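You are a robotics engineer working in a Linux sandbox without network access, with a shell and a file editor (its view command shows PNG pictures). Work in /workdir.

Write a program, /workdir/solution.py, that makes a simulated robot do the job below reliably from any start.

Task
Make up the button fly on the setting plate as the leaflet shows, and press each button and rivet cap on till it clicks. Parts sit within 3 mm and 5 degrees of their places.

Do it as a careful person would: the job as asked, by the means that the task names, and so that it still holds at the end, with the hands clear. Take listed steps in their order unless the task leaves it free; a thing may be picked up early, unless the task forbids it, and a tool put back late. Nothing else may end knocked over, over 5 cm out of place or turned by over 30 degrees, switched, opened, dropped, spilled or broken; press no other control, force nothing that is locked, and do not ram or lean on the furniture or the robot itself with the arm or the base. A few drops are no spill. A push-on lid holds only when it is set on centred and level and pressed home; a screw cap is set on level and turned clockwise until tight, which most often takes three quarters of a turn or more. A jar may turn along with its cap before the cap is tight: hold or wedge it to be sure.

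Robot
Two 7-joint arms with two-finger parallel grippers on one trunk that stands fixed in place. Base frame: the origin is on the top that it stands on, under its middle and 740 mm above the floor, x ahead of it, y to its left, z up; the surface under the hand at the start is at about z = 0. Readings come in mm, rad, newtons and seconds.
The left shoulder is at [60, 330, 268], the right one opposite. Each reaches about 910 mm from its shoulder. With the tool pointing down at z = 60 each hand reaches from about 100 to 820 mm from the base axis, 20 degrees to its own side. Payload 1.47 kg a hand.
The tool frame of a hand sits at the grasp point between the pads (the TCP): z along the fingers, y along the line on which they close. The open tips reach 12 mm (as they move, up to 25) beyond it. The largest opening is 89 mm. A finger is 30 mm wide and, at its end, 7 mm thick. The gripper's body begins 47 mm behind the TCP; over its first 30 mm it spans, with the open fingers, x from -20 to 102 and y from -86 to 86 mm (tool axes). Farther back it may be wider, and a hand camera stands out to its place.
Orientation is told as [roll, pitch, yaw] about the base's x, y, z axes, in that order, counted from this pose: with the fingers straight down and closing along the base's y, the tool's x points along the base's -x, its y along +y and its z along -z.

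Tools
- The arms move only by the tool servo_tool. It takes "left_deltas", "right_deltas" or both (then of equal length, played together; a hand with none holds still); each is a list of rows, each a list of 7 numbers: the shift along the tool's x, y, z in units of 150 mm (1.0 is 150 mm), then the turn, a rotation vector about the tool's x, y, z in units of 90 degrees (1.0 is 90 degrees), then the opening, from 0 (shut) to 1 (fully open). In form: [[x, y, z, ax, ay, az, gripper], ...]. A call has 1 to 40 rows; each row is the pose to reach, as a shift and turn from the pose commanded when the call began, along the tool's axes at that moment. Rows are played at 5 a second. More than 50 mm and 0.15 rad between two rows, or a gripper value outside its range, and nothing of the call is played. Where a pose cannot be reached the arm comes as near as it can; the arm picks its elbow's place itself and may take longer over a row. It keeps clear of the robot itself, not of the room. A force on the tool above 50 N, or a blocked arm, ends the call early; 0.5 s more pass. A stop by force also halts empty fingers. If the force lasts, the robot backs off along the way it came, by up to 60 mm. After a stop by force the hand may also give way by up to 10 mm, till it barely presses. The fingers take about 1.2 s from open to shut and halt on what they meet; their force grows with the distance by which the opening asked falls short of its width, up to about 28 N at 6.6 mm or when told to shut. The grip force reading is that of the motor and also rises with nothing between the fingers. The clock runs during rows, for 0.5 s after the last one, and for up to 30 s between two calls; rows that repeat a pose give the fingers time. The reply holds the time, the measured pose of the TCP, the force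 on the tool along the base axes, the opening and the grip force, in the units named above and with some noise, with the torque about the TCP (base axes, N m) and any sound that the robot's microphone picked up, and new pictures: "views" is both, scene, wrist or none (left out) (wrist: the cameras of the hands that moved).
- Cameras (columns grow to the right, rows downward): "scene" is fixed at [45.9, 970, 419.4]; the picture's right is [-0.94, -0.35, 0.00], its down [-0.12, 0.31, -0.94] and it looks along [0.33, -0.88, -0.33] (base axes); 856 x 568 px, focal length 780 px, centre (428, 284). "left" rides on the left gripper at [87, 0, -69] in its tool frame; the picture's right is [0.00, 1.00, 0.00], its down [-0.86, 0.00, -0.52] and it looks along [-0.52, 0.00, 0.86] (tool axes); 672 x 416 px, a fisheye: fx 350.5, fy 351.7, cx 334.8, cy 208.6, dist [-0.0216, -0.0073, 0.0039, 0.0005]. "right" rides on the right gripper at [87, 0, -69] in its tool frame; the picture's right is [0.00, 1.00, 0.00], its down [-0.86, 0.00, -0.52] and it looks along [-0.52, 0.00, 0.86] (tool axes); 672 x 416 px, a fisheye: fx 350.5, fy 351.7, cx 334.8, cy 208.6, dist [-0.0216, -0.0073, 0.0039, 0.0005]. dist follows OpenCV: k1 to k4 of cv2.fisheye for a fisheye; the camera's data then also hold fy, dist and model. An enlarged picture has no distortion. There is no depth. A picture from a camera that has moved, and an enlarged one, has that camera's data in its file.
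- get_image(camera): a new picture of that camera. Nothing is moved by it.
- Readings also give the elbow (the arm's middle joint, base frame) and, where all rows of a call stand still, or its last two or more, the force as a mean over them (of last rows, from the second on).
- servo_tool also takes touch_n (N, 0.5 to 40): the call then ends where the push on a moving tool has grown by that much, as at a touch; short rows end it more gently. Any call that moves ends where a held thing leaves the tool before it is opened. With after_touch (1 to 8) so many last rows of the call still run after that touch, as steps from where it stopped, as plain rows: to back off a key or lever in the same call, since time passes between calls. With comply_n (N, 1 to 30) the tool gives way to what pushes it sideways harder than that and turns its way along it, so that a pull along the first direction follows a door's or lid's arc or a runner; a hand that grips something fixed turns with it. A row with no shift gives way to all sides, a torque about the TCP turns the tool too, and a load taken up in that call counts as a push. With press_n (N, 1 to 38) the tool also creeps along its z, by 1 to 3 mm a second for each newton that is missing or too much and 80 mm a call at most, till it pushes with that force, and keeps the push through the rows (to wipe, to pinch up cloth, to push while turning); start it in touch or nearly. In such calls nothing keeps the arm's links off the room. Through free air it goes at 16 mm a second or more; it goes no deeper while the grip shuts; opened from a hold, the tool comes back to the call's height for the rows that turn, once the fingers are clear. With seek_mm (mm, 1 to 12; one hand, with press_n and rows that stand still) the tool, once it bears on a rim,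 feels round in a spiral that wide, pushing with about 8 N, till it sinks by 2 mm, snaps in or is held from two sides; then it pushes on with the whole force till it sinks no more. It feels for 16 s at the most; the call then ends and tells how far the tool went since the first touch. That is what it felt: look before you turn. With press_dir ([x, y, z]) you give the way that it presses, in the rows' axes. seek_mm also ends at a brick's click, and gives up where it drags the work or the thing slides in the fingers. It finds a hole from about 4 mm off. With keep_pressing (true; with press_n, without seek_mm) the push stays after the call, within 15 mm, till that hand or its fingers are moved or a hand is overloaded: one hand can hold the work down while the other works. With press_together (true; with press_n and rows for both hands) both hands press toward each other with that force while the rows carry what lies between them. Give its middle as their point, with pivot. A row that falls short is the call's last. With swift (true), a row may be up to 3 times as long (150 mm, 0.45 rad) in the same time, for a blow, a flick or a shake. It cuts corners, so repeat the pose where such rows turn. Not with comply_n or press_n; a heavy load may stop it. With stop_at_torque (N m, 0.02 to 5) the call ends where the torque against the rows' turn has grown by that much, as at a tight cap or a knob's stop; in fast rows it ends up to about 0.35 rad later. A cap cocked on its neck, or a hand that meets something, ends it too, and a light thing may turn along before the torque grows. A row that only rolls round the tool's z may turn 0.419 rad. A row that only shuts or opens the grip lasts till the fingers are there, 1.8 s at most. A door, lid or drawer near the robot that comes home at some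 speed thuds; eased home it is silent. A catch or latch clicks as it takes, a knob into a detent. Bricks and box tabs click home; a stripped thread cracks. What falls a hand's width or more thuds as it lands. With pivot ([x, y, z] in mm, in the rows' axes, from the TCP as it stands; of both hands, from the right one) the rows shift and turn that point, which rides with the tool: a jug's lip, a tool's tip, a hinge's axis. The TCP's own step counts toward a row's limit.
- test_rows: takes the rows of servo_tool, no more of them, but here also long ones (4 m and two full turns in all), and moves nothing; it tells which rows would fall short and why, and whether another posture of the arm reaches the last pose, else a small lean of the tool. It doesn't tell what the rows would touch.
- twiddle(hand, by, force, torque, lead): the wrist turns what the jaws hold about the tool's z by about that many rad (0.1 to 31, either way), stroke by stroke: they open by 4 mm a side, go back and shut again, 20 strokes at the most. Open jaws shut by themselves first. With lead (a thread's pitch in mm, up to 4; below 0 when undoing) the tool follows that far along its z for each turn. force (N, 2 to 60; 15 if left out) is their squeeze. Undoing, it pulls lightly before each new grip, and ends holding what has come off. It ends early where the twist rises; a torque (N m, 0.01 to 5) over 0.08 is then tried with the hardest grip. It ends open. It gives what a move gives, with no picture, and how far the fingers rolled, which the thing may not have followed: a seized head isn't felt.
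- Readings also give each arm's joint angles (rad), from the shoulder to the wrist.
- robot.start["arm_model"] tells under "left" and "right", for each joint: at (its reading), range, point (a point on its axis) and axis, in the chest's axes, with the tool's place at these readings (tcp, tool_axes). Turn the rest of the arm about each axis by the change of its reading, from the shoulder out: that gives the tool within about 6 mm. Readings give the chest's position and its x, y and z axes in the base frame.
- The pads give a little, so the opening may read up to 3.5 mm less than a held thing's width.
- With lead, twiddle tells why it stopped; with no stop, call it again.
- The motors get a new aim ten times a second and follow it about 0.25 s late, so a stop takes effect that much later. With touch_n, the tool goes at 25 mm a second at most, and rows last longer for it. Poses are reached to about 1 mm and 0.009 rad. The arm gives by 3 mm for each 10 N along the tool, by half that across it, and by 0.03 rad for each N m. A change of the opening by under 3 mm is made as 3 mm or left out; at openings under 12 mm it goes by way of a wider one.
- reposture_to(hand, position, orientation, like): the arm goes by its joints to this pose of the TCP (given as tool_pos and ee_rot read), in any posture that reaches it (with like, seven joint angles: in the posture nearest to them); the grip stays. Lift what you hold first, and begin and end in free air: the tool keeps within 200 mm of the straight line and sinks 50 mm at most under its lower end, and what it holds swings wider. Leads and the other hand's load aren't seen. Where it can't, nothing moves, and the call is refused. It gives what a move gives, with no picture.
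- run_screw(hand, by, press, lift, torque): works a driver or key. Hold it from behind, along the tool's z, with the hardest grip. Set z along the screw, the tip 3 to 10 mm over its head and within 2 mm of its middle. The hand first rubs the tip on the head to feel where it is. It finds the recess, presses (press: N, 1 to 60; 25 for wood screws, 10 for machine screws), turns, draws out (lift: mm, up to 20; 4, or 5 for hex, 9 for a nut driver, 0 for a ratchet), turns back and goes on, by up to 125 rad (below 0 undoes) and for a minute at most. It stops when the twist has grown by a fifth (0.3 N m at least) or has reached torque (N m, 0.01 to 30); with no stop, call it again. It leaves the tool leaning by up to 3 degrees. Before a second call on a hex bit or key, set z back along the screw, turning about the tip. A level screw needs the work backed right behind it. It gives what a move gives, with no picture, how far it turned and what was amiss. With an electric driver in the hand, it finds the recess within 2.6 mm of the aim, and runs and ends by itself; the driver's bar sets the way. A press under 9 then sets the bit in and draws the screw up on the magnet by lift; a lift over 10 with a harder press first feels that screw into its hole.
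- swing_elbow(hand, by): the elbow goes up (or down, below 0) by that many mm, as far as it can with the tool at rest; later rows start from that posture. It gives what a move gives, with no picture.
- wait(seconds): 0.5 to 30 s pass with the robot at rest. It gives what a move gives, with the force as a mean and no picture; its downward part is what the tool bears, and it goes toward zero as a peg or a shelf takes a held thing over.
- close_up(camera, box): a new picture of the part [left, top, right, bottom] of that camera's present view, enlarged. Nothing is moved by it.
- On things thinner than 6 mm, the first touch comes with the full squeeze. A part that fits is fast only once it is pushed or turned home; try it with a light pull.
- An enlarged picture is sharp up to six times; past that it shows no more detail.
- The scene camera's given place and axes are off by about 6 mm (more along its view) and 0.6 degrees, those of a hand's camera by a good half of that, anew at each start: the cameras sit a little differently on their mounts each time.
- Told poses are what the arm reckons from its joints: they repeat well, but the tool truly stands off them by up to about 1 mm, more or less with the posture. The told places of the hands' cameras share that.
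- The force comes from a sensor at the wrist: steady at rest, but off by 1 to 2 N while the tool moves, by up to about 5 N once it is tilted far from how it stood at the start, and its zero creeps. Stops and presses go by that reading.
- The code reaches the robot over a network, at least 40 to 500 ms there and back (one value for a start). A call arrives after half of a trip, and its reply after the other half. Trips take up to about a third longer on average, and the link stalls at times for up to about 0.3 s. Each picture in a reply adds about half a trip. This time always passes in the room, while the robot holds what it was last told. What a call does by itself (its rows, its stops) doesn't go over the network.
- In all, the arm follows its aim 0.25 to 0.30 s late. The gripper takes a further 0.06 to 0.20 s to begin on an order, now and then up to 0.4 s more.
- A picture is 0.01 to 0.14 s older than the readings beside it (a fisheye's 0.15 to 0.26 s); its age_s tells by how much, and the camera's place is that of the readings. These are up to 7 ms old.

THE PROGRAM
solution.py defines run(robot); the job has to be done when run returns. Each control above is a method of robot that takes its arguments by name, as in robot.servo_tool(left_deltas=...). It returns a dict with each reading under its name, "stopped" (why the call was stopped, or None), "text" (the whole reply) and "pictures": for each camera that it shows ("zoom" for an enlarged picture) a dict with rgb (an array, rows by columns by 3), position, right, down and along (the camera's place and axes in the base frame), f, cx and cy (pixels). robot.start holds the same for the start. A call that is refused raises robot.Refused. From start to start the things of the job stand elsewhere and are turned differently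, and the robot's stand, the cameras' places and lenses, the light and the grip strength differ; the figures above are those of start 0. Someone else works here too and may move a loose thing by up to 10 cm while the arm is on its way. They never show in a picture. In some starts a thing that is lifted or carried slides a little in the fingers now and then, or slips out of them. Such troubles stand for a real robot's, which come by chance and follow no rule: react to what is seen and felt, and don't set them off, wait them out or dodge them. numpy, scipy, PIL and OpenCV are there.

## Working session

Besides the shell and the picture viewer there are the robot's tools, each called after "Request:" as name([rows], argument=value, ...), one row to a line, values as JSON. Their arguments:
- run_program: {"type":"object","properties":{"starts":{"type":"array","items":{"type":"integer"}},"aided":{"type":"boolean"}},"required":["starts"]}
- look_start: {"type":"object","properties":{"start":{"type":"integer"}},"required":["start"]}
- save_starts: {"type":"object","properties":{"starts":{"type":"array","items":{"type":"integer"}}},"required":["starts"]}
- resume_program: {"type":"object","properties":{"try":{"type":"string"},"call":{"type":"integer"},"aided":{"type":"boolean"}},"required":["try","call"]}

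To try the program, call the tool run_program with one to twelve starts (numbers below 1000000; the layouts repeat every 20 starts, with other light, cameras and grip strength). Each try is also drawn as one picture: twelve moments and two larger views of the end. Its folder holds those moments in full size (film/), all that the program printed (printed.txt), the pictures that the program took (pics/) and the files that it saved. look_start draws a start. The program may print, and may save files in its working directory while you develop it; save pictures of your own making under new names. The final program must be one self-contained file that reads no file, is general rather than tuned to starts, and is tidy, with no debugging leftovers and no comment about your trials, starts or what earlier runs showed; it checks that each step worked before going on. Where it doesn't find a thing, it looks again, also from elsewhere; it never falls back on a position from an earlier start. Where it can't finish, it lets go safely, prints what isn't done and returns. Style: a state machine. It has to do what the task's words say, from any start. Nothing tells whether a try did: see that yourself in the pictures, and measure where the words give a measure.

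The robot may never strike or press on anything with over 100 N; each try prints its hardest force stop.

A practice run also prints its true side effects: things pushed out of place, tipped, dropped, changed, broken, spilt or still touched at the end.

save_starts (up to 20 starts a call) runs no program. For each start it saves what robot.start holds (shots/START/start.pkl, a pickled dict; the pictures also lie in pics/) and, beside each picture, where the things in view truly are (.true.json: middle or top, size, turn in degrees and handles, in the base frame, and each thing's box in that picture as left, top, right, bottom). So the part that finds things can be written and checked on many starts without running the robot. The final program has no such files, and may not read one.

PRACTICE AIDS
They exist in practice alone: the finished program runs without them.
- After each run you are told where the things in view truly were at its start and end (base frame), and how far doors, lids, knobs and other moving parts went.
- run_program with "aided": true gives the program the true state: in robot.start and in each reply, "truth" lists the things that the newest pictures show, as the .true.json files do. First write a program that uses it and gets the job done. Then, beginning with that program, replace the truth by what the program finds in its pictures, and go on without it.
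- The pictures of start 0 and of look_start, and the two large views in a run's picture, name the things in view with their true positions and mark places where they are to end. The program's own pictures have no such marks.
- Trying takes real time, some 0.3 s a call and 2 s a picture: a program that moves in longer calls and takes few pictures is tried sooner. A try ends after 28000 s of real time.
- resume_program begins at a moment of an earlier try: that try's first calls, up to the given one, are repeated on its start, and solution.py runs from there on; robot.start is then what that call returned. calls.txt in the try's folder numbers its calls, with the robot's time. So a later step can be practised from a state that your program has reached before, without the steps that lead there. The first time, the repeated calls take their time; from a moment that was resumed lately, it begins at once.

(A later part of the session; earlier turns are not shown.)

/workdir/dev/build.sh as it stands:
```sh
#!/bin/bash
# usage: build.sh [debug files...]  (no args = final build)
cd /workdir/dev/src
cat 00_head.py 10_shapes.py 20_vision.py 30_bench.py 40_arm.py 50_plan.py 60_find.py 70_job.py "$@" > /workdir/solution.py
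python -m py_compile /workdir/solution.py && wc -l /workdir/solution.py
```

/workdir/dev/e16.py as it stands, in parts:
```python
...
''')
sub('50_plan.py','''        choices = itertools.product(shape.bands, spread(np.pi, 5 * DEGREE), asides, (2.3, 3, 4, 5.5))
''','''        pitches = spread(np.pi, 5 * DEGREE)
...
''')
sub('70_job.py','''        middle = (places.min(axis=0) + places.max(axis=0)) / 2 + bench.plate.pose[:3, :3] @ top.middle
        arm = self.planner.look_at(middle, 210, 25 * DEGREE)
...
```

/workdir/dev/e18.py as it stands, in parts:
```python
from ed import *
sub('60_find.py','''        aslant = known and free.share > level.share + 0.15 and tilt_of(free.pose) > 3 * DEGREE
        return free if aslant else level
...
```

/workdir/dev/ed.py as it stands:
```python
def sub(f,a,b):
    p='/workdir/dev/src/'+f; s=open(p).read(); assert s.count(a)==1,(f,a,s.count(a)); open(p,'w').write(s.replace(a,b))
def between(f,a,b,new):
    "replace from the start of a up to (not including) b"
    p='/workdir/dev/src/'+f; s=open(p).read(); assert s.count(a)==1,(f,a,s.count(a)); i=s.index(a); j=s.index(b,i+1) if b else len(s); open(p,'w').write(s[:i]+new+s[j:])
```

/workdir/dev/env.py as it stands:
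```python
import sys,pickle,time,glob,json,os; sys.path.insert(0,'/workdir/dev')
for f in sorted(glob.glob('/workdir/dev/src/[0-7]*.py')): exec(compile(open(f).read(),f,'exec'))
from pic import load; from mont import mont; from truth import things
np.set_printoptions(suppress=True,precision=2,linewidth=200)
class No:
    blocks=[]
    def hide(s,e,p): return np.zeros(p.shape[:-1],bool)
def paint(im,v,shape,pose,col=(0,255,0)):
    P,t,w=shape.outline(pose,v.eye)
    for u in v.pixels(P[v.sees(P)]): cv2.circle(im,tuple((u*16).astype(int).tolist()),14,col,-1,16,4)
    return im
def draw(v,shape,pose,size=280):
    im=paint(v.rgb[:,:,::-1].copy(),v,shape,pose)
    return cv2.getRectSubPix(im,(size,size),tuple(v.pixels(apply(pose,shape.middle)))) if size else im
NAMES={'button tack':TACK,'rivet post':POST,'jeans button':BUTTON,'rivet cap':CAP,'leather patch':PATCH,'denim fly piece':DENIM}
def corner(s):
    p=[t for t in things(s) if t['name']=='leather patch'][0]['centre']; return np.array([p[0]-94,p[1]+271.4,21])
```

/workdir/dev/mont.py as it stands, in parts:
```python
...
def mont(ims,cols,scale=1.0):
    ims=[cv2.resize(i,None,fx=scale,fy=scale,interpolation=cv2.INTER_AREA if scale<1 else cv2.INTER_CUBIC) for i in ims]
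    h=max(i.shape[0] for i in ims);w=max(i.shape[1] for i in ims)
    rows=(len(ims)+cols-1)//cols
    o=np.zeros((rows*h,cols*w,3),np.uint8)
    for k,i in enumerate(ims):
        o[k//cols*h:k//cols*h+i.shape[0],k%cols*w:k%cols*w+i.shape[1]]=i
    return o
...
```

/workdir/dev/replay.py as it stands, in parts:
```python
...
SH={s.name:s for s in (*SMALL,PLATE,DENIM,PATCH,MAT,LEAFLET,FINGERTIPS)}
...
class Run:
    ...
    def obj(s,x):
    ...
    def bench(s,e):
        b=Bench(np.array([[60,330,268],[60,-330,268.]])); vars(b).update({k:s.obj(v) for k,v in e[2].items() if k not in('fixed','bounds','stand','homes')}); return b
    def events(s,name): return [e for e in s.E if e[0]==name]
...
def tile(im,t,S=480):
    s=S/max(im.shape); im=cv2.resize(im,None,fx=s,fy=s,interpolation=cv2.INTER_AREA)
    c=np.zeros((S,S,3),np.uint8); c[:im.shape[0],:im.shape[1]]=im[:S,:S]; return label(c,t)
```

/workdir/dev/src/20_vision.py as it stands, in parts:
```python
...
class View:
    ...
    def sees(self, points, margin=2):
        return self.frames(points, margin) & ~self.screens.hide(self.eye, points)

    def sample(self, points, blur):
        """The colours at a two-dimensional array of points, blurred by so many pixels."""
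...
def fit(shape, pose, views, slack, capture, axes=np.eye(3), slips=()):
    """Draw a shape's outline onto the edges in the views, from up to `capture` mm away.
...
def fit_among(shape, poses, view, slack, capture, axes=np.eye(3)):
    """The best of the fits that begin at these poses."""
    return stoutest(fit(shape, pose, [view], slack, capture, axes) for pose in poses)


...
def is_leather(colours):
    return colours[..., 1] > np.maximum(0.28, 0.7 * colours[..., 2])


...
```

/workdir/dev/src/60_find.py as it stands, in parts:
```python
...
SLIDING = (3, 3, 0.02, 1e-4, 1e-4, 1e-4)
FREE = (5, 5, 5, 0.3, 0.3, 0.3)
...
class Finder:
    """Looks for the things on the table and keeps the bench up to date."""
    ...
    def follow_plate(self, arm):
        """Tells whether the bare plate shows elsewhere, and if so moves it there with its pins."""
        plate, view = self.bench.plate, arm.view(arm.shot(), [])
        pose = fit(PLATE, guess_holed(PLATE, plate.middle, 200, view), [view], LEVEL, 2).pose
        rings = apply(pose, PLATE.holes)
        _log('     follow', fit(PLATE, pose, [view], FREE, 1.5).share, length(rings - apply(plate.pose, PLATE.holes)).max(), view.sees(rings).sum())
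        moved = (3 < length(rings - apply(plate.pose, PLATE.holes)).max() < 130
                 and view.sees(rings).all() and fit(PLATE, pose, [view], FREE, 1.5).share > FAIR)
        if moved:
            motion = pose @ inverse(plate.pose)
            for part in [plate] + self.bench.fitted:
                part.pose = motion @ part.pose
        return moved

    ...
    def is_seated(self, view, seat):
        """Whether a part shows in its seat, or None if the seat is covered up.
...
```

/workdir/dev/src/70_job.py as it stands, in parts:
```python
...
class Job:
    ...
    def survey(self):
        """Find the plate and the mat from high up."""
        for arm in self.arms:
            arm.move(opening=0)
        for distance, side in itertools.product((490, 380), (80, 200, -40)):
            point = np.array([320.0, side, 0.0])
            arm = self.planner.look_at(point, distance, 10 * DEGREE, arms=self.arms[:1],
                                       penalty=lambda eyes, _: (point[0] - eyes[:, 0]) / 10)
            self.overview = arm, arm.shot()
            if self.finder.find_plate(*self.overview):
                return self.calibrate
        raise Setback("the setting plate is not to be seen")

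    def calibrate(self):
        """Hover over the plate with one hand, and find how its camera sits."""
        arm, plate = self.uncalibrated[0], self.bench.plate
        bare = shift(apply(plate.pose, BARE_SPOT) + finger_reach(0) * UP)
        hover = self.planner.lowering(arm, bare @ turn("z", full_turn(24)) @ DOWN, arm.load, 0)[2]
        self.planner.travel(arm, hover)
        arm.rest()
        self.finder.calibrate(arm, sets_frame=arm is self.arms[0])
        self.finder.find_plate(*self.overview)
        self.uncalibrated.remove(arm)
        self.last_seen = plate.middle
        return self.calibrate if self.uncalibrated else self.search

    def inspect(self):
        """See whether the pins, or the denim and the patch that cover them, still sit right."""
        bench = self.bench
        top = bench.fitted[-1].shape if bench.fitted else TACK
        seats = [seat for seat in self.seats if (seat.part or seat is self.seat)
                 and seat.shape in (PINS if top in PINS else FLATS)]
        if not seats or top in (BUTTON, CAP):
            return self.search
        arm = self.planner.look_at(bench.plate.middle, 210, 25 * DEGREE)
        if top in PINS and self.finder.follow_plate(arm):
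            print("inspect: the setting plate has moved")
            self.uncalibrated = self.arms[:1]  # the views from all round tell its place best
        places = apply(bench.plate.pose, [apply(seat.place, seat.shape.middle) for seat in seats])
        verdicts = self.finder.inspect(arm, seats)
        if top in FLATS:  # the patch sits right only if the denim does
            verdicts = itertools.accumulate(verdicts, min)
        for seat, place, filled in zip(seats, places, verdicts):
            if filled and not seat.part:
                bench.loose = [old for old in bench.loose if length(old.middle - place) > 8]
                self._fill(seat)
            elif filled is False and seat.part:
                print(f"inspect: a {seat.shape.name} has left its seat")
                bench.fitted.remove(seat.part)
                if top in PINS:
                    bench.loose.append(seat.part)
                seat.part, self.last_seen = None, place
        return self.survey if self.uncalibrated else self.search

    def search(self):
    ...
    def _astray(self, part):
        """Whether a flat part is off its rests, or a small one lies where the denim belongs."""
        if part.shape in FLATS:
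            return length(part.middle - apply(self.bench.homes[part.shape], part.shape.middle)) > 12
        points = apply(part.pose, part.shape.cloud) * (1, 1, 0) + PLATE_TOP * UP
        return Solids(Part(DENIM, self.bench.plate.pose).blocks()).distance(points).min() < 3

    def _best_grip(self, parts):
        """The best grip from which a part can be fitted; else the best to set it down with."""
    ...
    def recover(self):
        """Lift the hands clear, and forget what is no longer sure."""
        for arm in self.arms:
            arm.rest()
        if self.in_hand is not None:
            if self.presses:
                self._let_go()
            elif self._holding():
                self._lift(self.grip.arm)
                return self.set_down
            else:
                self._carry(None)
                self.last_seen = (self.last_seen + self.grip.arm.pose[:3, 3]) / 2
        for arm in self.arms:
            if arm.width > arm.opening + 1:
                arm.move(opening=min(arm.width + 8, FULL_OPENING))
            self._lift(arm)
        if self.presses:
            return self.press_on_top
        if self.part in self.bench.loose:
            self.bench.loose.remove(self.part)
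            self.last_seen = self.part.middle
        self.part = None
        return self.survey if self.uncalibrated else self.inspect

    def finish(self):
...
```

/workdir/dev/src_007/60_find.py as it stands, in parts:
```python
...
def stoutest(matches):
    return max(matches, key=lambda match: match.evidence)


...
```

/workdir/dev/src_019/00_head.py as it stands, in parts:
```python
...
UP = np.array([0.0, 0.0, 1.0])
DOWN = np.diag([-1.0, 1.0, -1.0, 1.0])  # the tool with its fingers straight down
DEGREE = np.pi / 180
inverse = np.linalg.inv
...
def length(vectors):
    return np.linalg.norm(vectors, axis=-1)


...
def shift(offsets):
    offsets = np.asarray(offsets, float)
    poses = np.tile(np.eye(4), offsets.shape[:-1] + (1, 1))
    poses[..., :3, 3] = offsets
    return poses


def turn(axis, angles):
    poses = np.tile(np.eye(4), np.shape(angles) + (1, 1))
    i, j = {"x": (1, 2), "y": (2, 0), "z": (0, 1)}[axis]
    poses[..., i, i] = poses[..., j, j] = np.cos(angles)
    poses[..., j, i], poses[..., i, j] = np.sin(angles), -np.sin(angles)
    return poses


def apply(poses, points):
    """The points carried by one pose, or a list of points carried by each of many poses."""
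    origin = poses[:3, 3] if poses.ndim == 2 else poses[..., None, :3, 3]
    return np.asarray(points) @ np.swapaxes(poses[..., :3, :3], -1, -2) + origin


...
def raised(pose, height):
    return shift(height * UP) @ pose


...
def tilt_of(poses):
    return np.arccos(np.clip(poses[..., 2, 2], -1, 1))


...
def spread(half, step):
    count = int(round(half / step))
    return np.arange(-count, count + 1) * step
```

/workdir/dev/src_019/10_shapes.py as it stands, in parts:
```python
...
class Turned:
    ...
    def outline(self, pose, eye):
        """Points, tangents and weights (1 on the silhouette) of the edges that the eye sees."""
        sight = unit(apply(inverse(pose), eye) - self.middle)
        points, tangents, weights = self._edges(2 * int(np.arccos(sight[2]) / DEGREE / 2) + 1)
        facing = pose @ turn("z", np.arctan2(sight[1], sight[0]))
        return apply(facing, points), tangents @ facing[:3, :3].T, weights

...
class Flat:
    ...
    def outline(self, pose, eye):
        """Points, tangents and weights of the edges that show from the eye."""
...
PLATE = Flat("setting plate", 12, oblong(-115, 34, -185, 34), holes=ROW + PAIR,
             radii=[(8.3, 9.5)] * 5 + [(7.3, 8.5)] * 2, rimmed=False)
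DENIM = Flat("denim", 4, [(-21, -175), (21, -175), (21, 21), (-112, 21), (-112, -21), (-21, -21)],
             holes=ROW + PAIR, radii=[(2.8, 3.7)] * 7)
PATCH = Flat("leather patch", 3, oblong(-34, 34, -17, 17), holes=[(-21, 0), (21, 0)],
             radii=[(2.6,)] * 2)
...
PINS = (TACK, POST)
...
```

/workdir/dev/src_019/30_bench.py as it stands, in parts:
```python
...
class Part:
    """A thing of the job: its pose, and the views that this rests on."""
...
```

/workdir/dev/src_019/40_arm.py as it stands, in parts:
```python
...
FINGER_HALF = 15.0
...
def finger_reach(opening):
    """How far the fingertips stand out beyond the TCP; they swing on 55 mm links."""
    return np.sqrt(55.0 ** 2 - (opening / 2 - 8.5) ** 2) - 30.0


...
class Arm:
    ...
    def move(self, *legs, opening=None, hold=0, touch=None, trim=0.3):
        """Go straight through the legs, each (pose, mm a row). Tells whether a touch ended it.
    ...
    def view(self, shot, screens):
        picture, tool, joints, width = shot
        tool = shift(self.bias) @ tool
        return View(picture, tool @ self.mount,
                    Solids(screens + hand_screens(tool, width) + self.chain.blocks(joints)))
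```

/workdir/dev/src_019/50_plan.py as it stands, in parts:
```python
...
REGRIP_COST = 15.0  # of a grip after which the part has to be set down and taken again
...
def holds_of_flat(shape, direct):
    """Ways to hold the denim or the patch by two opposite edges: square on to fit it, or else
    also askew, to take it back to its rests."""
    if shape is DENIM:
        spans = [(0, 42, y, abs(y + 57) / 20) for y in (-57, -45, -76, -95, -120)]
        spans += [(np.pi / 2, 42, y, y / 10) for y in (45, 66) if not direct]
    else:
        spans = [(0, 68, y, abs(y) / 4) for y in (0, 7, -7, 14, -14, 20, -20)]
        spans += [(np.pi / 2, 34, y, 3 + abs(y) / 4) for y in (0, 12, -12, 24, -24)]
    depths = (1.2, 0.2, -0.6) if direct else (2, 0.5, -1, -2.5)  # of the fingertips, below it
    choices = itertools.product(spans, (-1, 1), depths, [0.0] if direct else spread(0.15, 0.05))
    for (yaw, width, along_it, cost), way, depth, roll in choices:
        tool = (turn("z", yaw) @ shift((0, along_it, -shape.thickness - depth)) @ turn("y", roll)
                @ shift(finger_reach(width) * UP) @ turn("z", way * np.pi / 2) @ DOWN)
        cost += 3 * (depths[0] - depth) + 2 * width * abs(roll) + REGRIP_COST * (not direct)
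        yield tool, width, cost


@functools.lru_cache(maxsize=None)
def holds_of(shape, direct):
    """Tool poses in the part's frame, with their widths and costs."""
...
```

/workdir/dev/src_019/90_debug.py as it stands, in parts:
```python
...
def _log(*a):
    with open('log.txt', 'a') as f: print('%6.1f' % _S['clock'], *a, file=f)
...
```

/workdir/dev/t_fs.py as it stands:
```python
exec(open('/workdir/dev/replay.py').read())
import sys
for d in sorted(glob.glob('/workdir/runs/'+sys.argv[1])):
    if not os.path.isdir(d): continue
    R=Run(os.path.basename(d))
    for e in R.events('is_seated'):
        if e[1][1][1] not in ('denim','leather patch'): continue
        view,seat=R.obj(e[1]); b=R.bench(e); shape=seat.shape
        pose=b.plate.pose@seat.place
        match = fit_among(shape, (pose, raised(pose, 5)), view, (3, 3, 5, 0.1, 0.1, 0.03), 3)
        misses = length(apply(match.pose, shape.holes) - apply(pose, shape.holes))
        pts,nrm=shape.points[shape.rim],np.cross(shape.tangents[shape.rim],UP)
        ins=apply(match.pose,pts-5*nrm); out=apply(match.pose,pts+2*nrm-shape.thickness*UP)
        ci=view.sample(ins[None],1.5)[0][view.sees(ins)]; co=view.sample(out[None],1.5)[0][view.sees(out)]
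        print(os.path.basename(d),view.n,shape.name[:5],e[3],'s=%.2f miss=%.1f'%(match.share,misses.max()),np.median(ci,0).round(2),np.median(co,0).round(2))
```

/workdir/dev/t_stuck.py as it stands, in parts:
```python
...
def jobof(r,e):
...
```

```bash
cd /workdir/dev; python - <<'E'
from ed import *
between('50_plan.py','''    choices = itertools.product(spans, (-1, 1), depths,''','''@functools.lru_cache(maxsize=None)
def holds_of''','''    skews = [(0.0, 0.0)] if direct else itertools.product(spread(0.15, 0.05), spread(0.3, 0.3))
    choices = itertools.product(spans, (-1, 1), depths, skews)
    for (yaw, width, along_it, cost), way, depth, (roll, pitch) in choices:
        tips = shift((0, along_it, FINGER_HALF * np.sin(abs(pitch)) - shape.thickness - depth))
        tool = (turn("z", yaw) @ tips @ turn("y", roll) @ turn("x", pitch)
                @ shift(finger_reach(width) * UP) @ turn("z", way * np.pi / 2) @ DOWN)
        cost += 3 * (depths[0] - depth) + 2 * width * abs(roll) + 40 * abs(pitch)
        yield tool, width, cost + REGRIP_COST * (not direct)


''')
sub('70_job.py','''        for arm in self.arms:
            arm.move(opening=0)
        for distance''','''        self.bench.plate, self.uncalibrated = None, list(self.arms)
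        for arm in self.arms:
            arm.move(opening=0)
        for distance''')
sub('70_job.py','''        arm, plate = self.uncalibrated[0], self.bench.plate
''','''        arm, plate = self.uncalibrated[0], self.bench.plate
        arm.move(opening=0)
''')
sub('70_job.py','''        return self.survey if self.uncalibrated else self.search
''','''        return self.calibrate if self.uncalibrated else self.search
''')
sub('70_job.py','''        return self.survey if self.uncalibrated else self.inspect
''','''        return self.survey if self.uncalibrated and not self.seat else self.inspect
''')
sub('60_find.py','''        _log('     follow', fit(PLATE, pose, [view], FREE, 1.5).share, length(rings - apply(plate.pose, PLATE.holes)).max(), view.sees(rings).sum())
''','')
sub('60_find.py','''(3 < length(rings''','''(2 < length(rings''')
E
cat > t_fg.py <<'E'
exec(open('/workdir/dev/t_stuck.py').read().split("if __name__")[0])
for d,ns in (('020_start12',(334,337,342,345,350,352)),('020_start20',(457,460,477,480,497)),):
    R=Run(d); homes={}
    for e in R.events('identify_flat'):
        shape=SH[e[1][0][1]]; homes.setdefault(shape,R.obj(e[3]).pose)
        if e[1][1][1] not in ns: continue
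        job=jobof(R,e); job.bench.homes=homes; job.bench.loose=[p for p in job.bench.loose if p.shape is not shape]
        part=Part(shape,e[3][2]); job.bench.loose.append(part)
        job.seat=[s for s in job.seats if s.shape is shape][0]; t=time.time()
        g=job._best_grip([part]); print(d,e[1][1][1],shape.name,part.middle,job._astray(part),g and (g.arm.side,g.direct,g.width,round(g.cost,1),(inverse(g.pose)@part.pose)[:3,2:].T.ravel()),'%.1fs'%(time.time()-t))
E
python t_fg.py; grep -E 'BA|find_plate' ../runs/020_start{1,32,84}/log.txt | cut -c1-160 | uniq -f2 | head -40
```

```text
020_start12 334 leather patch [248.48 279.26  19.76] True ('right', False, np.int64(68), np.float64(30.5), array([ 0.3 ,  0.  , -0.96, -6.52, -0.  , 16.12])) 1.2s
020_start12 337 leather patch [249.05 278.9   17.56] True ('right', False, np.int64(68), np.float64(30.8), array([ 0.3 ,  0.  , -0.96, -6.52,  0.  , 16.12])) 1.1s
020_start12 342 leather patch [248.57 278.93  19.84] True ('right', False, np.int64(68), np.float64(30.6), array([ 0.3 ,  0.  , -0.96, -6.52,  0.  , 16.12])) 1.1s
020_start12 345 leather patch [248.24 278.55  18.66] True ('right', False, np.int64(68), np.float64(30.4), array([ 0.3 ,  0.  , -0.96, -6.52, -0.  , 16.12])) 1.1s
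020_start12 350 leather patch [248.25 278.77  19.56] True ('right', False, np.int64(68), np.float64(30.4), array([ 0.3 ,  0.  , -0.96, -6.52, -0.  , 16.12])) 1.1s
020_start12 352 leather patch [248.53 278.9   19.39] True ('right', False, np.int64(68), np.float64(30.2), array([ 0.3 ,  0.  , -0.96, -6.52,  0.  , 16.12])) 1.1s
020_start20 457 leather patch [238.57 277.51  19.04] True ('right', False, np.int64(68), np.float64(30.9), array([ 0.3 ,  0.  , -0.96, -6.52, -0.  , 16.12])) 1.1s
020_start20 460 leather patch [238.82 277.51  19.89] True ('right', False, np.int64(68), np.float64(30.5), array([ 0.3 ,  0.  , -0.96, -6.52,  0.  , 16.12])) 1.1s
020_start20 477 leather patch [238.66 277.74  20.05] True ('right', False, np.int64(68), np.float64(31.0), array([ 0.3 ,  0.  , -0.96, -6.52,  0.  , 16.12])) 1.1s
020_start20 480 leather patch [238.04 277.    18.28] True ('right', False, np.int64(68), np.float64(30.6), array([ 0.3 , -0.  , -0.96, -6.52, -0.  , 16.12])) 1.1s
020_start20 497 leather patch [238.42 277.21  17.75] True ('right', False, np.int64(68), np.float64(31.4), array([ 0.3 ,  0.  , -0.96, -6.52,  0.  , 16.12])) 1.1s
../runs/020_start1/log.txt:  12.4      find_plate [right [. [336.7  80.3 394. ] z[ 0.236  0.003 -0.972] [ 0.94 -0.03  0.13  1.65 -0.21  1.41  1.09] 0.0]] -> Tru
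../runs/020_start1/log.txt:  32.2      BA [-0.23  0.03  1.3  -0.17 -0.33 -0.79  0.78 -1.66  0.7 ] rms 0.074 max 0.19 n 102
../runs/020_start1/log.txt:  32.2      find_plate [right [. [336.7  80.3 394. ] z[ 0.236  0.003 -0.972] [ 0.94 -0.03  0.13  1.65 -0.21  1.41  1.09] 0.0]] -> Tru
../runs/020_start1/log.txt:  55.8      BA [-1.48 -3.5  -3.27 -0.12 -0.8   0.29  0.27 -0.29 -0.65] rms 0.076 max 0.18 n 105
../runs/020_start1/log.txt:  55.8      find_plate [right [. [336.7  80.3 394. ] z[ 0.236  0.003 -0.972] [ 0.94 -0.03  0.13  1.65 -0.21  1.41  1.09] 0.0]] -> Tru
../runs/020_start1/log.txt: 470.9      find_plate [right [. [337.2  80.7 395.4] z[ 0.239  0.    -0.971] [ 1.13 -0.03 -0.05  1.64 -0.22  1.42  1.1 ] 0.0]] -> Tru
../runs/020_start1/log.txt: 491.0      BA [-0.18 -0.07  1.3  -0.22 -0.43 -0.79 -0.26  0.72  0.72] rms 0.135 max 0.32 n 102
../runs/020_start1/log.txt: 491.0      find_plate [right [. [337.2  80.7 395.4] z[ 0.239  0.    -0.971] [ 1.13 -0.03 -0.05  1.64 -0.22  1.42  1.1 ] 0.0]] -> Tru
../runs/020_start1/log.txt: 530.8   SETBACK approach the rivet post is no longer where it was
../runs/020_start1/log.txt: 560.8   SETBACK approach the tack is no longer where it was
../runs/020_start1/log.txt: 832.7   SETBACK lower the tack stops 4.5 mm above its seat
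../runs/020_start1/log.txt: 865.5   SETBACK approach the tack is no longer where it was
../runs/020_start1/log.txt: 976.0   SETBACK study the rivet post is no longer where it was
../runs/020_start1/log.txt:1353.1   SETBACK approach the rivet post is no longer where it was
../runs/020_start1/log.txt:1824.6   SETBACK pick the fingers read 27.2 mm on the leather patch
../runs/020_start32/log.txt:  12.6      find_plate [right [. [337.6  79.3 394.3] z[ 0.246 -0.005 -0.969] [ 0.89 -0.03  0.18  1.65 -0.21  1.42  1.09] 0.0]] -> Fa
../runs/020_start32/log.txt:  15.8      find_plate [right [. [337.2 198.9 394.4] z[ 0.246 -0.003 -0.969] [ 1.17  0.4   0.02  1.07 -0.23  1.57  1.18] 0.0]] -> Tr
../runs/020_start32/log.txt:  38.8      BA [-1.56 -0.18  7.16 -0.56 -0.81  0.1   0.65 -0.67 -0.69] rms 0.182 max 0.86 n 111
../runs/020_start32/log.txt:  38.8      find_plate [right [. [337.2 198.9 394.4] z[ 0.246 -0.003 -0.969] [ 1.17  0.4   0.02  1.07 -0.23  1.57  1.18] 0.0]] -> Tr
../runs/020_start32/log.txt:  62.4      BA [ 0.57  4.14 -3.93  0.3   1.13 -1.94  1.3  -0.09  0.2 ] rms 0.235 max 0.63 n 102
../runs/020_start32/log.txt:  62.4      find_plate [right [. [337.2 198.9 394.4] z[ 0.246 -0.003 -0.969] [ 1.17  0.4   0.02  1.07 -0.23  1.57  1.18] 0.0]] -> Tr
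../runs/020_start32/log.txt: 570.8   SETBACK approach the tack is no longer where it was
../runs/020_start32/log.txt: 598.9      find_plate [right [. [337.2  78.2 401.7] z[ 0.249 -0.001 -0.969] [ 1.49 -0.04 -0.4   1.63 -0.24  1.44  1.1 ] 0.0]] -> Fa
../runs/020_start32/log.txt: 601.8      find_plate [right [. [337.1 203.4 402.1] z[ 0.241  0.062 -0.969] [ 1.16  0.36  0.01  1.13 -0.2   1.5   0.91] 0.0]] -> Tr
../runs/020_start32/log.txt: 621.8      BA [-1.82 -0.23  7.45 -0.61 -0.72  0.01  0.24 -0.12  0.1 ] rms 0.056 max 0.25 n 111
../runs/020_start32/log.txt: 621.8      find_plate [right [. [337.1 203.4 402.1] z[ 0.241  0.062 -0.969] [ 1.16  0.36  0.01  1.13 -0.2   1.5   0.91] 0.0]] -> Tr
../runs/020_start32/log.txt: 666.2   SETBACK pick the right hand fell short
../runs/020_start32/log.txt: 669.6   SETBACK recover stopped in row 4 (right hand): the held thing left the tool; the commanded pose is now the measured one
../runs/020_start32/log.txt: 696.4   SETBACK approach the rivet cap is no longer where it was
../runs/020_start32/log.txt: 789.2   SETBACK lower the tack stops 4.2 mm above its seat
../runs/020_start32/log.txt: 823.0   SETBACK approach the tack is no longer where it was
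../runs/020_start32/log.txt: 979.8   SETBACK lower the tack stops 2.0 mm above its seat
../runs/020_start32/log.txt:1035.8   SETBACK pick the fingers read 0.0 mm on the tack
../runs/020_start32/log.txt:1225.6   SETBACK study the rivet post is no longer where it was
../runs/020_start84/log.txt:  11.5      find_plate [right [. [338.   81.2 394.2] z[ 0.244  0.    -0.97 ] [ 0.92 -0.03  0.16  1.64 -0.21  1.41  1.09] 0.0]] -> Fa
../runs/020_start84/log.txt:  15.3      find_plate [right [. [337.6 206.2 394.2] z[ 0.236  0.062 -0.97 ] [ 1.15  0.36  0.03  1.15 -0.2   1.48  0.92] 0.0]] -> Tr
../runs/020_start84/log.txt:  38.6      BA [ 3.84 -1.64  0.61 -0.1  -0.72 -1.42  2.56  0.47  1.79] rms 0.093 max 0.21 n 102
../runs/020_start84/log.txt:  38.6      find_plate [right [. [337.6 206.2 394.2] z[ 0.236  0.062 -0.97 ] [ 1.15  0.36  0.03  1.15 -0.2   1.48  0.92] 0.0]] -> Tr
../runs/020_start84/log.txt:  65.5      BA [ 1.48 -0.59 -3.51  0.14  0.49 -0.69  0.2  -0.52 -0.54] rms 0.120 max 0.25 n 102
../runs/020_start84/log.txt:  65.5      find_plate [right [. [337.6 206.2 394.2] z[ 0.236  0.062 -0.97 ] [ 1.15  0.36  0.03  1.15 -0.2   1.48  0.92] 0.0]] -> Tr
```

```bash
cd /workdir/dev; python - <<'E'
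from ed import *
sub('70_job.py','''        arm, plate = self.uncalibrated[0], self.bench.plate
        arm.move(opening=0)
''','''        arm, plate = self.uncalibrated[0], self.bench.plate
''')
sub('70_job.py','''                seat.part, self.last_seen = None, place
        return self.calibrate if self.uncalibrated else self.search
''','''                seat.part, self.last_seen = None, place
        return self.search
''')
sub('70_job.py','''if self.uncalibrated and not self.seat else''','''if self.uncalibrated else''')
sub('70_job.py','''            self.uncalibrated = self.arms[:1]  # the views from all round tell its place best
''','')
E
./build.sh; awk 'length>100' ../solution.py; python -m pyflakes ../solution.py 2>&1 | head; grep -n -i -E 'start[s ]|trial|run [0-9]|debug|TODO|_log' ../solution.py | head -30; sed -n '/    def inspect(self):/,/    def search(self):/p' src/70_job.py
grep -B14 -A3 'SETBACK pick the fingers read 27' ../runs/020_start0/log.txt | cut -c1-230; grep -B6 -A2 'is_seated.*False' ../runs/020_start20/log.txt | grep is_seated | head -24
```

```text
2091 /workdir/solution.py
python3.13: No module named pyflakes
558:        start = apply(self.to_own, points)
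559:        way = apply(self.to_own, eye) - start + 1e-9
566:        nearest = -(start * way)[..., :2].sum(axis=-1) / (way ** 2)[..., :2].sum(axis=-1)
838:        poses, start = [], self.aim
844:            start = goal
1991:        arm, start = self.grip.arm, self.grip.arm.pose
1996:            if arm.clicked or force > most or (start - sunk)[2, 3] > PRESS_TRAVEL:
    def inspect(self):
        """See whether the pins, or the denim and the patch that cover them, still sit right."""
        bench = self.bench
        top = bench.fitted[-1].shape if bench.fitted else TACK
        seats = [seat for seat in self.seats if (seat.part or seat is self.seat)
                 and seat.shape in (PINS if top in PINS else FLATS)]
        if not seats or top in (BUTTON, CAP):
            return self.search
        arm = self.planner.look_at(bench.plate.middle, 210, 25 * DEGREE)
        if top in PINS and self.finder.follow_plate(arm):
            print("inspect: the setting plate has moved")
        places = apply(bench.plate.pose, [apply(seat.place, seat.shape.middle) for seat in seats])
        verdicts = self.finder.inspect(arm, seats)
        if top in FLATS:  # the patch sits right only if the denim does
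            verdicts = itertools.accumulate(verdicts, min)
        for seat, place, filled in zip(seats, places, verdicts):
            if filled and not seat.part:
                bench.loose = [old for old in bench.loose if length(old.middle - place) > 8]
                self._fill(seat)
            elif filled is False and seat.part:
                print(f"inspect: a {seat.shape.name} has left its seat")
                bench.fitted.remove(seat.part)
                if top in PINS:
                    bench.loose.append(seat.part)
                seat.part, self.last_seen = None, place
        return self.search

    def search(self):
 740.3      refit [leather patch[242.61 245.37  31.8 ]/16 v157 0.42] -> True (0.9s)
 740.3      _best_grip [[leather patch[242.78 246.08  31.62]/14]] -> grip(right leather patch[242.78 246.08  31.62]/14 direct=False w=34 cost=8.0 lean=14 inhand=[ 0.    0.   20.14] z[ 0.  0. -1.]) (0.1s)
 740.3 APPROACH real 1353
 744.7         #462 repost right [237.6 268.  121.8] rot [0.206, 0.14, 2.794] F [0.5, -0.4, 0.5] w 60.8  q [ 1.33  0.85 -0.01  1.07 -0.11  1.44  1.71] dq 0.01
 746.2         #463 servo_ right [237.6 268.  121.7] rot [0.206, 0.14, 2.796] F [0.6, -0.6, 0.4] w 42.0 
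 746.2      identify_flat [leather patch[242.78 246.08  31.62]/14 v158] -> leather patch[243.13 245.57  31.13]/15 s=0.87 e=82 (1.1s)
 746.2      refit [leather patch[242.78 246.08  31.62]/14 v158] -> True (1.1s)
 746.2      _best_grip [[leather patch[243.13 245.57  31.13]/15]] -> grip(right leather patch[243.13 245.57  31.13]/15 direct=False w=34 cost=8.8 lean=15 inhand=[ 0.    0.   20.14] z[ 0.  0. -1.]) (0.1s)
 746.2 PICK real 1359
 746.2           aim [242.19 250.71  50.58] [0.226, 0.135, 2.794]
 753.0         #465 servo_ right [242.4 250.3  50.9] rot [0.223, 0.132, 2.798] F [0.2, -0.7, 0.2] w 42.0 
 753.0           aim [242.4  249.56  46.23] [0.226, 0.135, 2.794]
 754.7         #466 servo_ right [242.3 250.2  50.6] rot [0.225, 0.132, 2.789] F [-0.2, -1.1, 0.9] w 38.0 stopped in row 4 (right hand): the force on the tool changed by as much as was asked; the commanded pose now l
 756.2         #467 servo_ right [242.2 251.6  53.6] rot [0.222, 0.131, 2.789] F [-0.3, -0.7, 4.5] w 27.2 
 756.2   SETBACK pick the fingers read 27.2 mm on the leather patch
 756.2 RECOVER real 1376
 757.3         #468 wait right [242.2 251.6  53.6] rot [0.222, 0.131, 2.789] F [-0.6, -0.6, 4.6] w 27.2 
 758.4         #469 wait left [500.42 487.17 398.4 ] rot [-0.089, -0.047, -2.807] F [0.2, -0.3, 0.0] w 76.0 
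 411.7      is_seated [v108 seat] -> False (7.2s)
 416.8      is_seated [v109 seat] -> False (2.8s)
 599.2      is_seated [v148 seat] -> True (1.8s)
 599.2      is_seated [v149 seat] -> True (1.5s)
 599.2      is_seated [v150 seat] -> True (1.7s)
 599.2      is_seated [v151 seat] -> False (2.3s)
 609.6      is_seated [v152 seat] -> False (1.6s)
 695.8      is_seated [v165 seat] -> True (1.7s)
 695.8      is_seated [v166 seat] -> True (4.4s)
 695.8      is_seated [v167 seat] -> True (3.7s)
 695.8      is_seated [v168 seat] -> False (1.5s)
 708.9      is_seated [v169 seat] -> False (4.0s)
 783.8      is_seated [v181 seat] -> True (2.7s)
 783.8      is_seated [v182 seat] -> True (2.2s)
 783.8      is_seated [v183 seat] -> True (1.9s)
 783.8      is_seated [v184 seat] -> False (1.3s)
 822.8      is_seated [v190 seat] -> False (1.4s)
 829.3      is_seated [v193 seat] -> True (1.4s)
 829.3      is_seated [v194 seat] -> True (1.1s)
 829.3      is_seated [v195 seat] -> True (2.0s)
 829.3      is_seated [v196 seat] -> False (1.1s)
 955.6      is_seated [v218 seat] -> True (0.2s)
 955.6      is_seated [v219 seat] -> False (0.1s)
 959.2      is_seated [v220 seat] -> False (0.1s)
```

```bash
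cd /workdir/dev; timeout 550 python t_fs.py '020_start*' > /tmp/fs20.txt 2>&1; grep denim /tmp/fs20.txt | grep False | cut -c4-70 | head -50; grep leath /tmp/fs20.txt | grep True | cut -c4-70
```

```text
_start1 426 denim False s=0.47 miss=9.2 [ 3.7   0.09 -0.13] [4.36 0
_start1 428 denim False s=0.46 miss=4.5 [ 4.03  0.01 -0.35] [nan na
_start20 232 denim False s=0.76 miss=3.7 [ 3.53 -0.03 -0.31] [4.87 
_start20 234 denim False s=0.52 miss=4.3 [ 3.92  0.07 -0.26] [nan n
_start37 146 denim False s=0.64 miss=6.2 [ 3.92 -0.07 -0.33] [4.31 
_start0 172 leath True s=0.81 miss=1.0 [4.25 0.59 0.56] [3.92 0.25 
_start0 174 leath True s=0.85 miss=1.1 [4.29 0.55 0.51] [ 3.69 -0.0
_start1 506 leath True s=0.77 miss=0.8 [4.26 0.55 0.52] [ 3.82  0.1
_start1 508 leath True s=0.84 miss=1.0 [4.31 0.53 0.48] [ 3.7  -0.0
_start17 237 leath True s=0.77 miss=1.7 [4.31 0.55 0.58] [nan nan n
_start17 239 leath True s=0.86 miss=0.9 [4.41 0.52 0.53] [ 3.84 -0.
_start23 311 leath True s=0.70 miss=2.2 [4.6  0.61 0.64] [4.55 0.32
_start23 313 leath True s=0.74 miss=1.7 [4.49 0.6  0.6 ] [ 3.89  0.
_start3 181 leath True s=0.69 miss=1.0 [4.48 0.51 0.55] [ 3.88  0. 
_start3 183 leath True s=0.84 miss=1.2 [4.26 0.48 0.5 ] [ 3.68 -0.1
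_start32 457 leath True s=0.65 miss=1.3 [4.36 0.56 0.56] [ 3.78 -0.
_start32 460 leath True s=0.67 miss=1.3 [4.43 0.56 0.56] [4.94 0.05
_start37 160 leath True s=0.80 miss=1.6 [4.32 0.57 0.63] [ 3.81  0.
_start37 162 leath True s=0.76 miss=1.1 [4.17 0.53 0.56] [ 3.54 -0.
_start5 147 leath True s=0.73 miss=2.1 [4.32 0.51 0.53] [ 3.65  0.1
_start5 149 leath True s=0.82 miss=1.7 [4.24 0.49 0.49] [ 3.61 -0.1
_start84 410 leath True s=0.64 miss=1.3 [4.45 0.58 0.6 ] [ 4.04  0.
_start84 412 leath True s=0.85 miss=1.1 [4.23 0.56 0.56] [ 3.72 -0.
```

```bash
cd /workdir/dev; cat > t_ds.py <<'E'
exec(open('/workdir/dev/replay.py').read())
out=[]
for d,ns in (('020_start1',(426,428)),('020_start20',(232,234)),('020_start37',(146,)),('016_start84',(81,82)),('017_start94',(124,))):
    R=Run(d)
    for e in R.events('is_seated'):
        if e[1][0][1] not in ns: continue
        view,seat=R.obj(e[1]); b=R.bench(e); shape=seat.shape; pose=b.plate.pose@seat.place
        match = fit_among(shape, (pose, raised(pose, 5)), view, (3, 3, 5, 0.1, 0.1, 0.03), 3)
        m=apply(match.pose, shape.holes) - apply(pose, shape.holes)
        t=fit(shape,pose,[view],(2,2,0.02,1e-4,1e-4,0.02),1.5); m2=apply(t.pose, shape.holes) - apply(pose, shape.holes)
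        u=fit(shape,t.pose,[view],(3, 3, 5, 0.1, 0.1, 0.03),1); m3=apply(u.pose, shape.holes) - apply(pose, shape.holes)
        print(d,view.n,'%.2f %.0f'%(match.share,match.evidence),m[length(m).argmax()],'| level %.2f %.0f %.1f'%(t.share,t.evidence,length(m2).max()),'| then %.2f %.0f %.1f'%(u.share,u.evidence,length(m3).max()),view.sees(apply(pose,shape.holes)).sum())
        im=paint(view.rgb[:,:,::-1].copy(),view,shape,match.pose); out.append(tile(im,'%s %d'%(d,view.n),420))
cv2.imwrite('m1.png',mont(out,4))
E
python t_ds.py
```

```text
020_start1 426 0.47 39 [-0.03 -0.7   9.16] | level 0.48 53 1.3 | then 0.68 82 1.5 7
020_start1 428 0.46 35 [ 1.45 -0.22 -4.28] | level 0.42 14 1.1 | then 0.46 33 4.7 7
020_start20 232 0.76 149 [-0.23 -0.53 -3.63] | level 0.63 136 0.8 | then 0.64 144 1.2 7
020_start20 234 0.52 71 [ 0.38  1.04 -4.17] | level 0.49 60 0.5 | then 0.50 64 3.4 7
020_start37 146 0.64 109 [ 0.12 -0.52 -6.21] | level 0.61 133 0.7 | then 0.67 123 3.5 7
016_start84 81 0.79 249 [ 2.72  1.01 11.6 ] | level 0.42 11 2.7 | then 0.53 80 2.8 7
016_start84 82 0.80 254 [ 2.32  1.31 10.26] | level 0.59 123 2.1 | then 0.61 131 2.2 7
017_start94 124 0.65 43 [-1.03 -0.38  3.28] | level 0.65 44 0.3 | then 0.64 42 3.4 2
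```

View /workdir/dev/m1.png

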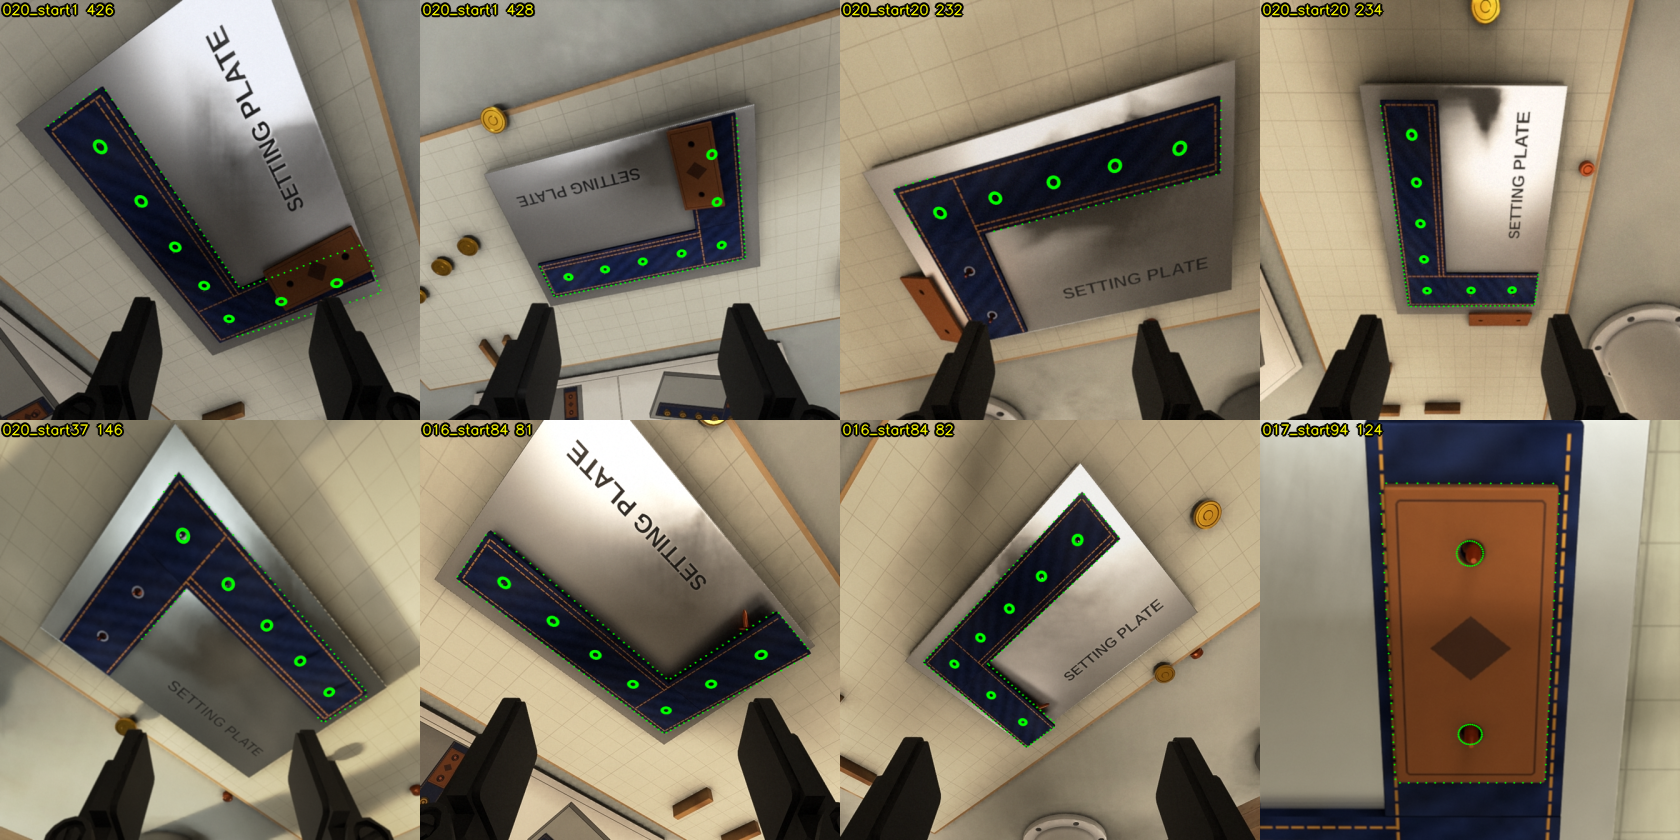

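```bash
cd /workdir/dev; python - <<'E'
from ed import *
between('60_find.py','    def is_seated(self, view, seat):','''        pose, cock = self.recess_in''','''    def is_seated(self, view, seat):
        """Whether a part shows in its seat, or None if the seat is covered up."""
        return (self._pin_is_seated if seat.shape in PINS else self._flat_is_seated)(view, seat)

    def _flat_is_seated(self, view, seat):
        """Its holes must be down over the pins. Bare denim may mimic the patch's outline."""
        shape, pose = seat.shape, self.bench.plate.pose @ seat.place
        guesses = pose, fit(shape, pose, [view], SLIDING, 1.5).pose, raised(pose, 5)
        match = stoutest(fit_among(shape, guesses, view, (3, 3, 5, 0.1, 0.1, 0.03), capture)
                         for capture in (1, 3))
        misses = apply(match.pose, shape.holes) - apply(pose, shape.holes)
        leather = is_leather(view.sample(apply(pose, 0.7 * PATCH.points)[None], 1.5)).mean()
        return bool(match.share > 0.45 and (shape is DENIM or leather > 0.5)
                    and length(misses[:, :2]).max() < 3.5 and misses[:, 2].max() < 4.5)

    def _pin_is_seated(self, view, seat):
        """It must not stand cocked on the recess's rim."""
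        shape = seat.shape
''')
E
cat > t_fs2.py <<'E'
exec(open('/workdir/dev/replay.py').read())
n=0
for pat in sys.argv[1:]:
  for d in sorted(glob.glob('/workdir/runs/'+pat)):
    R=Run(os.path.basename(d))
    for e in R.events('is_seated'):
        if e[1][1][1] not in ('denim','leather patch'): continue
        view,seat=R.obj(e[1]); v=Finder(R.bench(e),None).is_seated(view,seat); n+=1
        if v!=e[3] or (not v and seat.shape is DENIM): print(os.path.basename(d),view.n,seat.shape.name,e[3],'->',v)
print(n)
E
(timeout 550 python t_fs2.py '016_*' '017_*' > /tmp/a.txt 2>&1 & timeout 550 python t_fs2.py '020_*' > /tmp/b.txt 2>&1; wait); cat /tmp/a.txt /tmp/b.txt
```

```text
016_start84 81 denim False -> False
016_start84 82 denim True -> False
016_start84 91 denim True -> False
016_start84 100 denim False -> False
016_start84 101 denim True -> False
016_start84 111 denim False -> False
016_start84 112 denim False -> False
017_start100 199 denim False -> True
017_start92 105 denim False -> False
017_start92 106 denim False -> False
67
020_start0 160 leather patch False -> True
020_start1 426 denim False -> True
020_start1 428 denim False -> True
020_start20 232 denim False -> True
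020_start20 234 denim False -> True
020_start32 459 leather patch False -> True
020_start37 146 denim False -> True
268
```

```bash
cd /workdir/dev; cat > t_ds.py <<'E'
exec(open('/workdir/dev/replay.py').read())
out=[]
for d,ns in (('020_start0',(160,161,172,174)),('020_start32',(459,460)),('017_start94',(122,124,))):
    R=Run(d)
    for e in R.events('is_seated'):
        if e[1][0][1] not in ns: continue
        view,seat=R.obj(e[1]); b=R.bench(e); shape=seat.shape; pose=b.plate.pose@seat.place
        guesses = pose, fit(shape, pose, [view], SLIDING, 1.5).pose, raised(pose, 5)
        match = stoutest(fit_among(shape, guesses, view, (3, 3, 5, 0.1, 0.1, 0.03), capture) for capture in (1, 3))
        m=apply(match.pose, shape.holes) - apply(pose, shape.holes)
        print(d,view.n,e[3],'%.2f %.0f tilt %.1f'%(match.share,match.evidence,tilt_of(match.pose)/DEGREE),m.ravel())
        im=paint(view.rgb[:,:,::-1].copy(),view,shape,match.pose); out.append(tile(im,'%s %d'%(d,view.n),380))
cv2.imwrite('m1.png',mont(out,4))
E
python t_ds.py; grep -A12 'is_seated .v161' ../runs/020_start0/log.txt | grep flat | cut -c1-150
```

```text
020_start0 160 False 0.46 10 tilt 2.8 [ 3.26 -0.11 -0.17  3.23 -1.1   1.02]
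020_start0 161 False 0.32 -14 tilt 6.6 [ 2.52  3.97 15.27  2.26  1.95 11.09]
020_start0 172 True 0.81 71 tilt 1.0 [ 0.17 -0.07 -1.01  0.17 -0.14 -0.95]
020_start0 174 True 0.85 79 tilt 1.1 [ 0.27  0.31 -1.02  0.26  0.14 -0.21]
020_start32 459 False 0.75 62 tilt 1.0 [ 0.63 -0.38 -1.11  0.62 -0.56 -0.4 ]
020_start32 460 True 0.82 73 tilt 0.9 [ 0.67 -0.54 -1.08  0.67 -0.57 -0.78]
017_start94 122 True 0.78 67 tilt 0.6 [-0.13 -0.59 -0.79 -0.13 -0.68 -0.69]
017_start94 124 True 0.65 43 tilt 2.4 [-1.01 -0.38  3.22 -1.05 -0.38  1.48]
 770.0      identify_flat [leather patch[245.1  248.29  30.  ]/0 v163] -> leather patch[244.46 248.95  31.85]/19 s=0.84 e=76 (2.0s)
```

View /workdir/dev/m1.png

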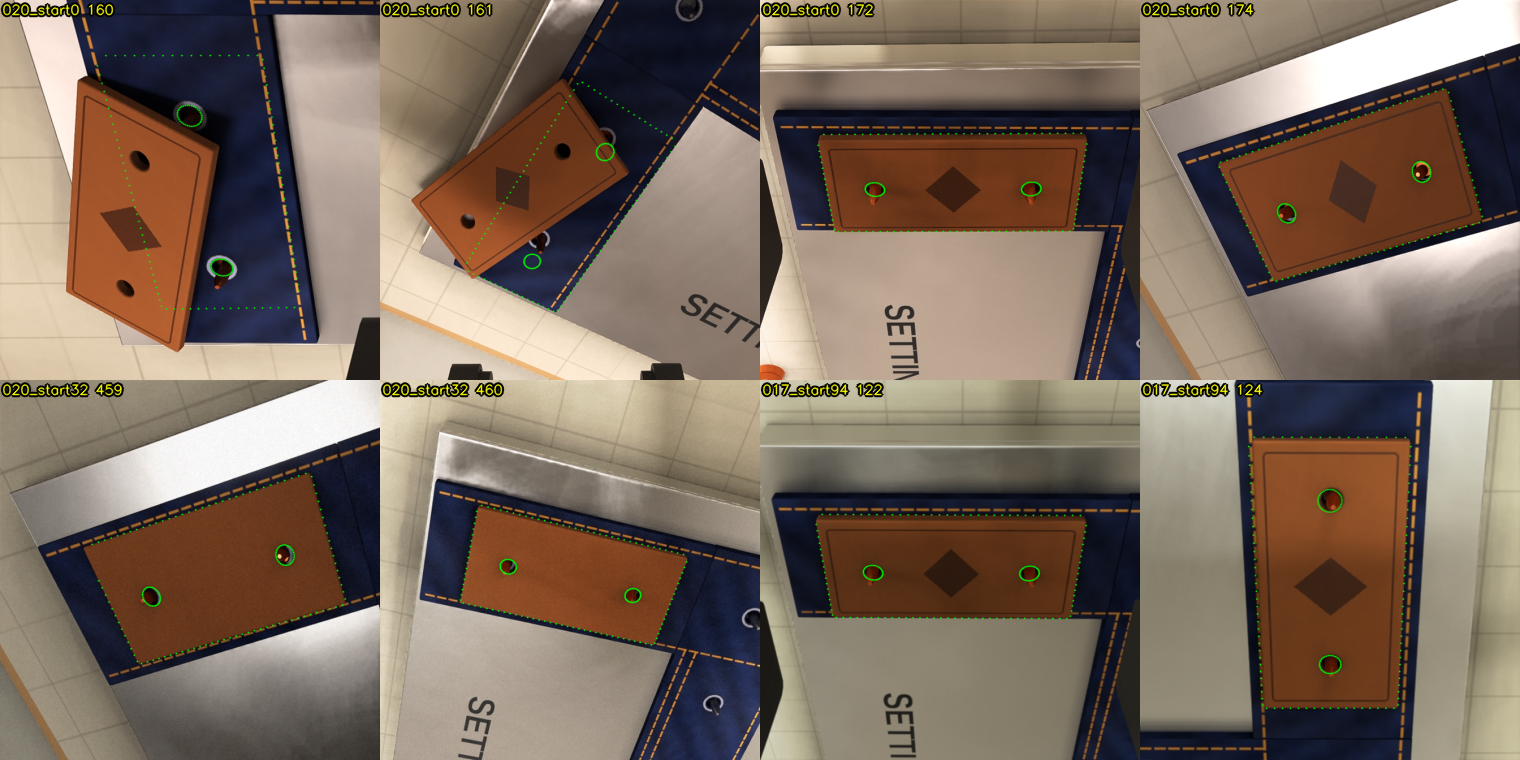

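```bash
cd /workdir/dev; python - <<'E'
from ed import *
sub('60_find.py','leather > 0.5)','leather > 0.85)')
E
(timeout 550 python t_fs2.py '016_*' '017_*' '019_*' > /tmp/a.txt 2>&1 & timeout 550 python t_fs2.py '020_*' > /tmp/b.txt 2>&1; wait); cat /tmp/a.txt /tmp/b.txt | grep -v 016_start84; ./build.sh; cp -r src src_021; awk 'length>100' ../solution.py
```

```text
017_start100 199 denim False -> True
017_start92 105 denim False -> False
017_start92 106 denim False -> False
019_start0 117 leather patch True -> False
019_start1 287 denim False -> False
019_start1 289 denim False -> False
019_start1 351 leather patch True -> False
019_start17 612 leather patch True -> False
019_start20 267 leather patch True -> False
019_start23 151 leather patch True -> False
019_start32 124 leather patch True -> False
019_start8 111 leather patch True -> False
110
020_start1 426 denim False -> True
020_start1 428 denim False -> True
020_start20 232 denim False -> True
020_start20 234 denim False -> True
020_start32 459 leather patch False -> True
020_start37 146 denim False -> True
268
2098 /workdir/solution.py
```

```bash
cd /workdir/dev; ./build.sh; tail -4 ../solution.py; grep -c -E '_log|INJECT|pickle' ../solution.py
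```

```text
2098 /workdir/solution.py


def run(robot):
    Job(robot).run()
0
```

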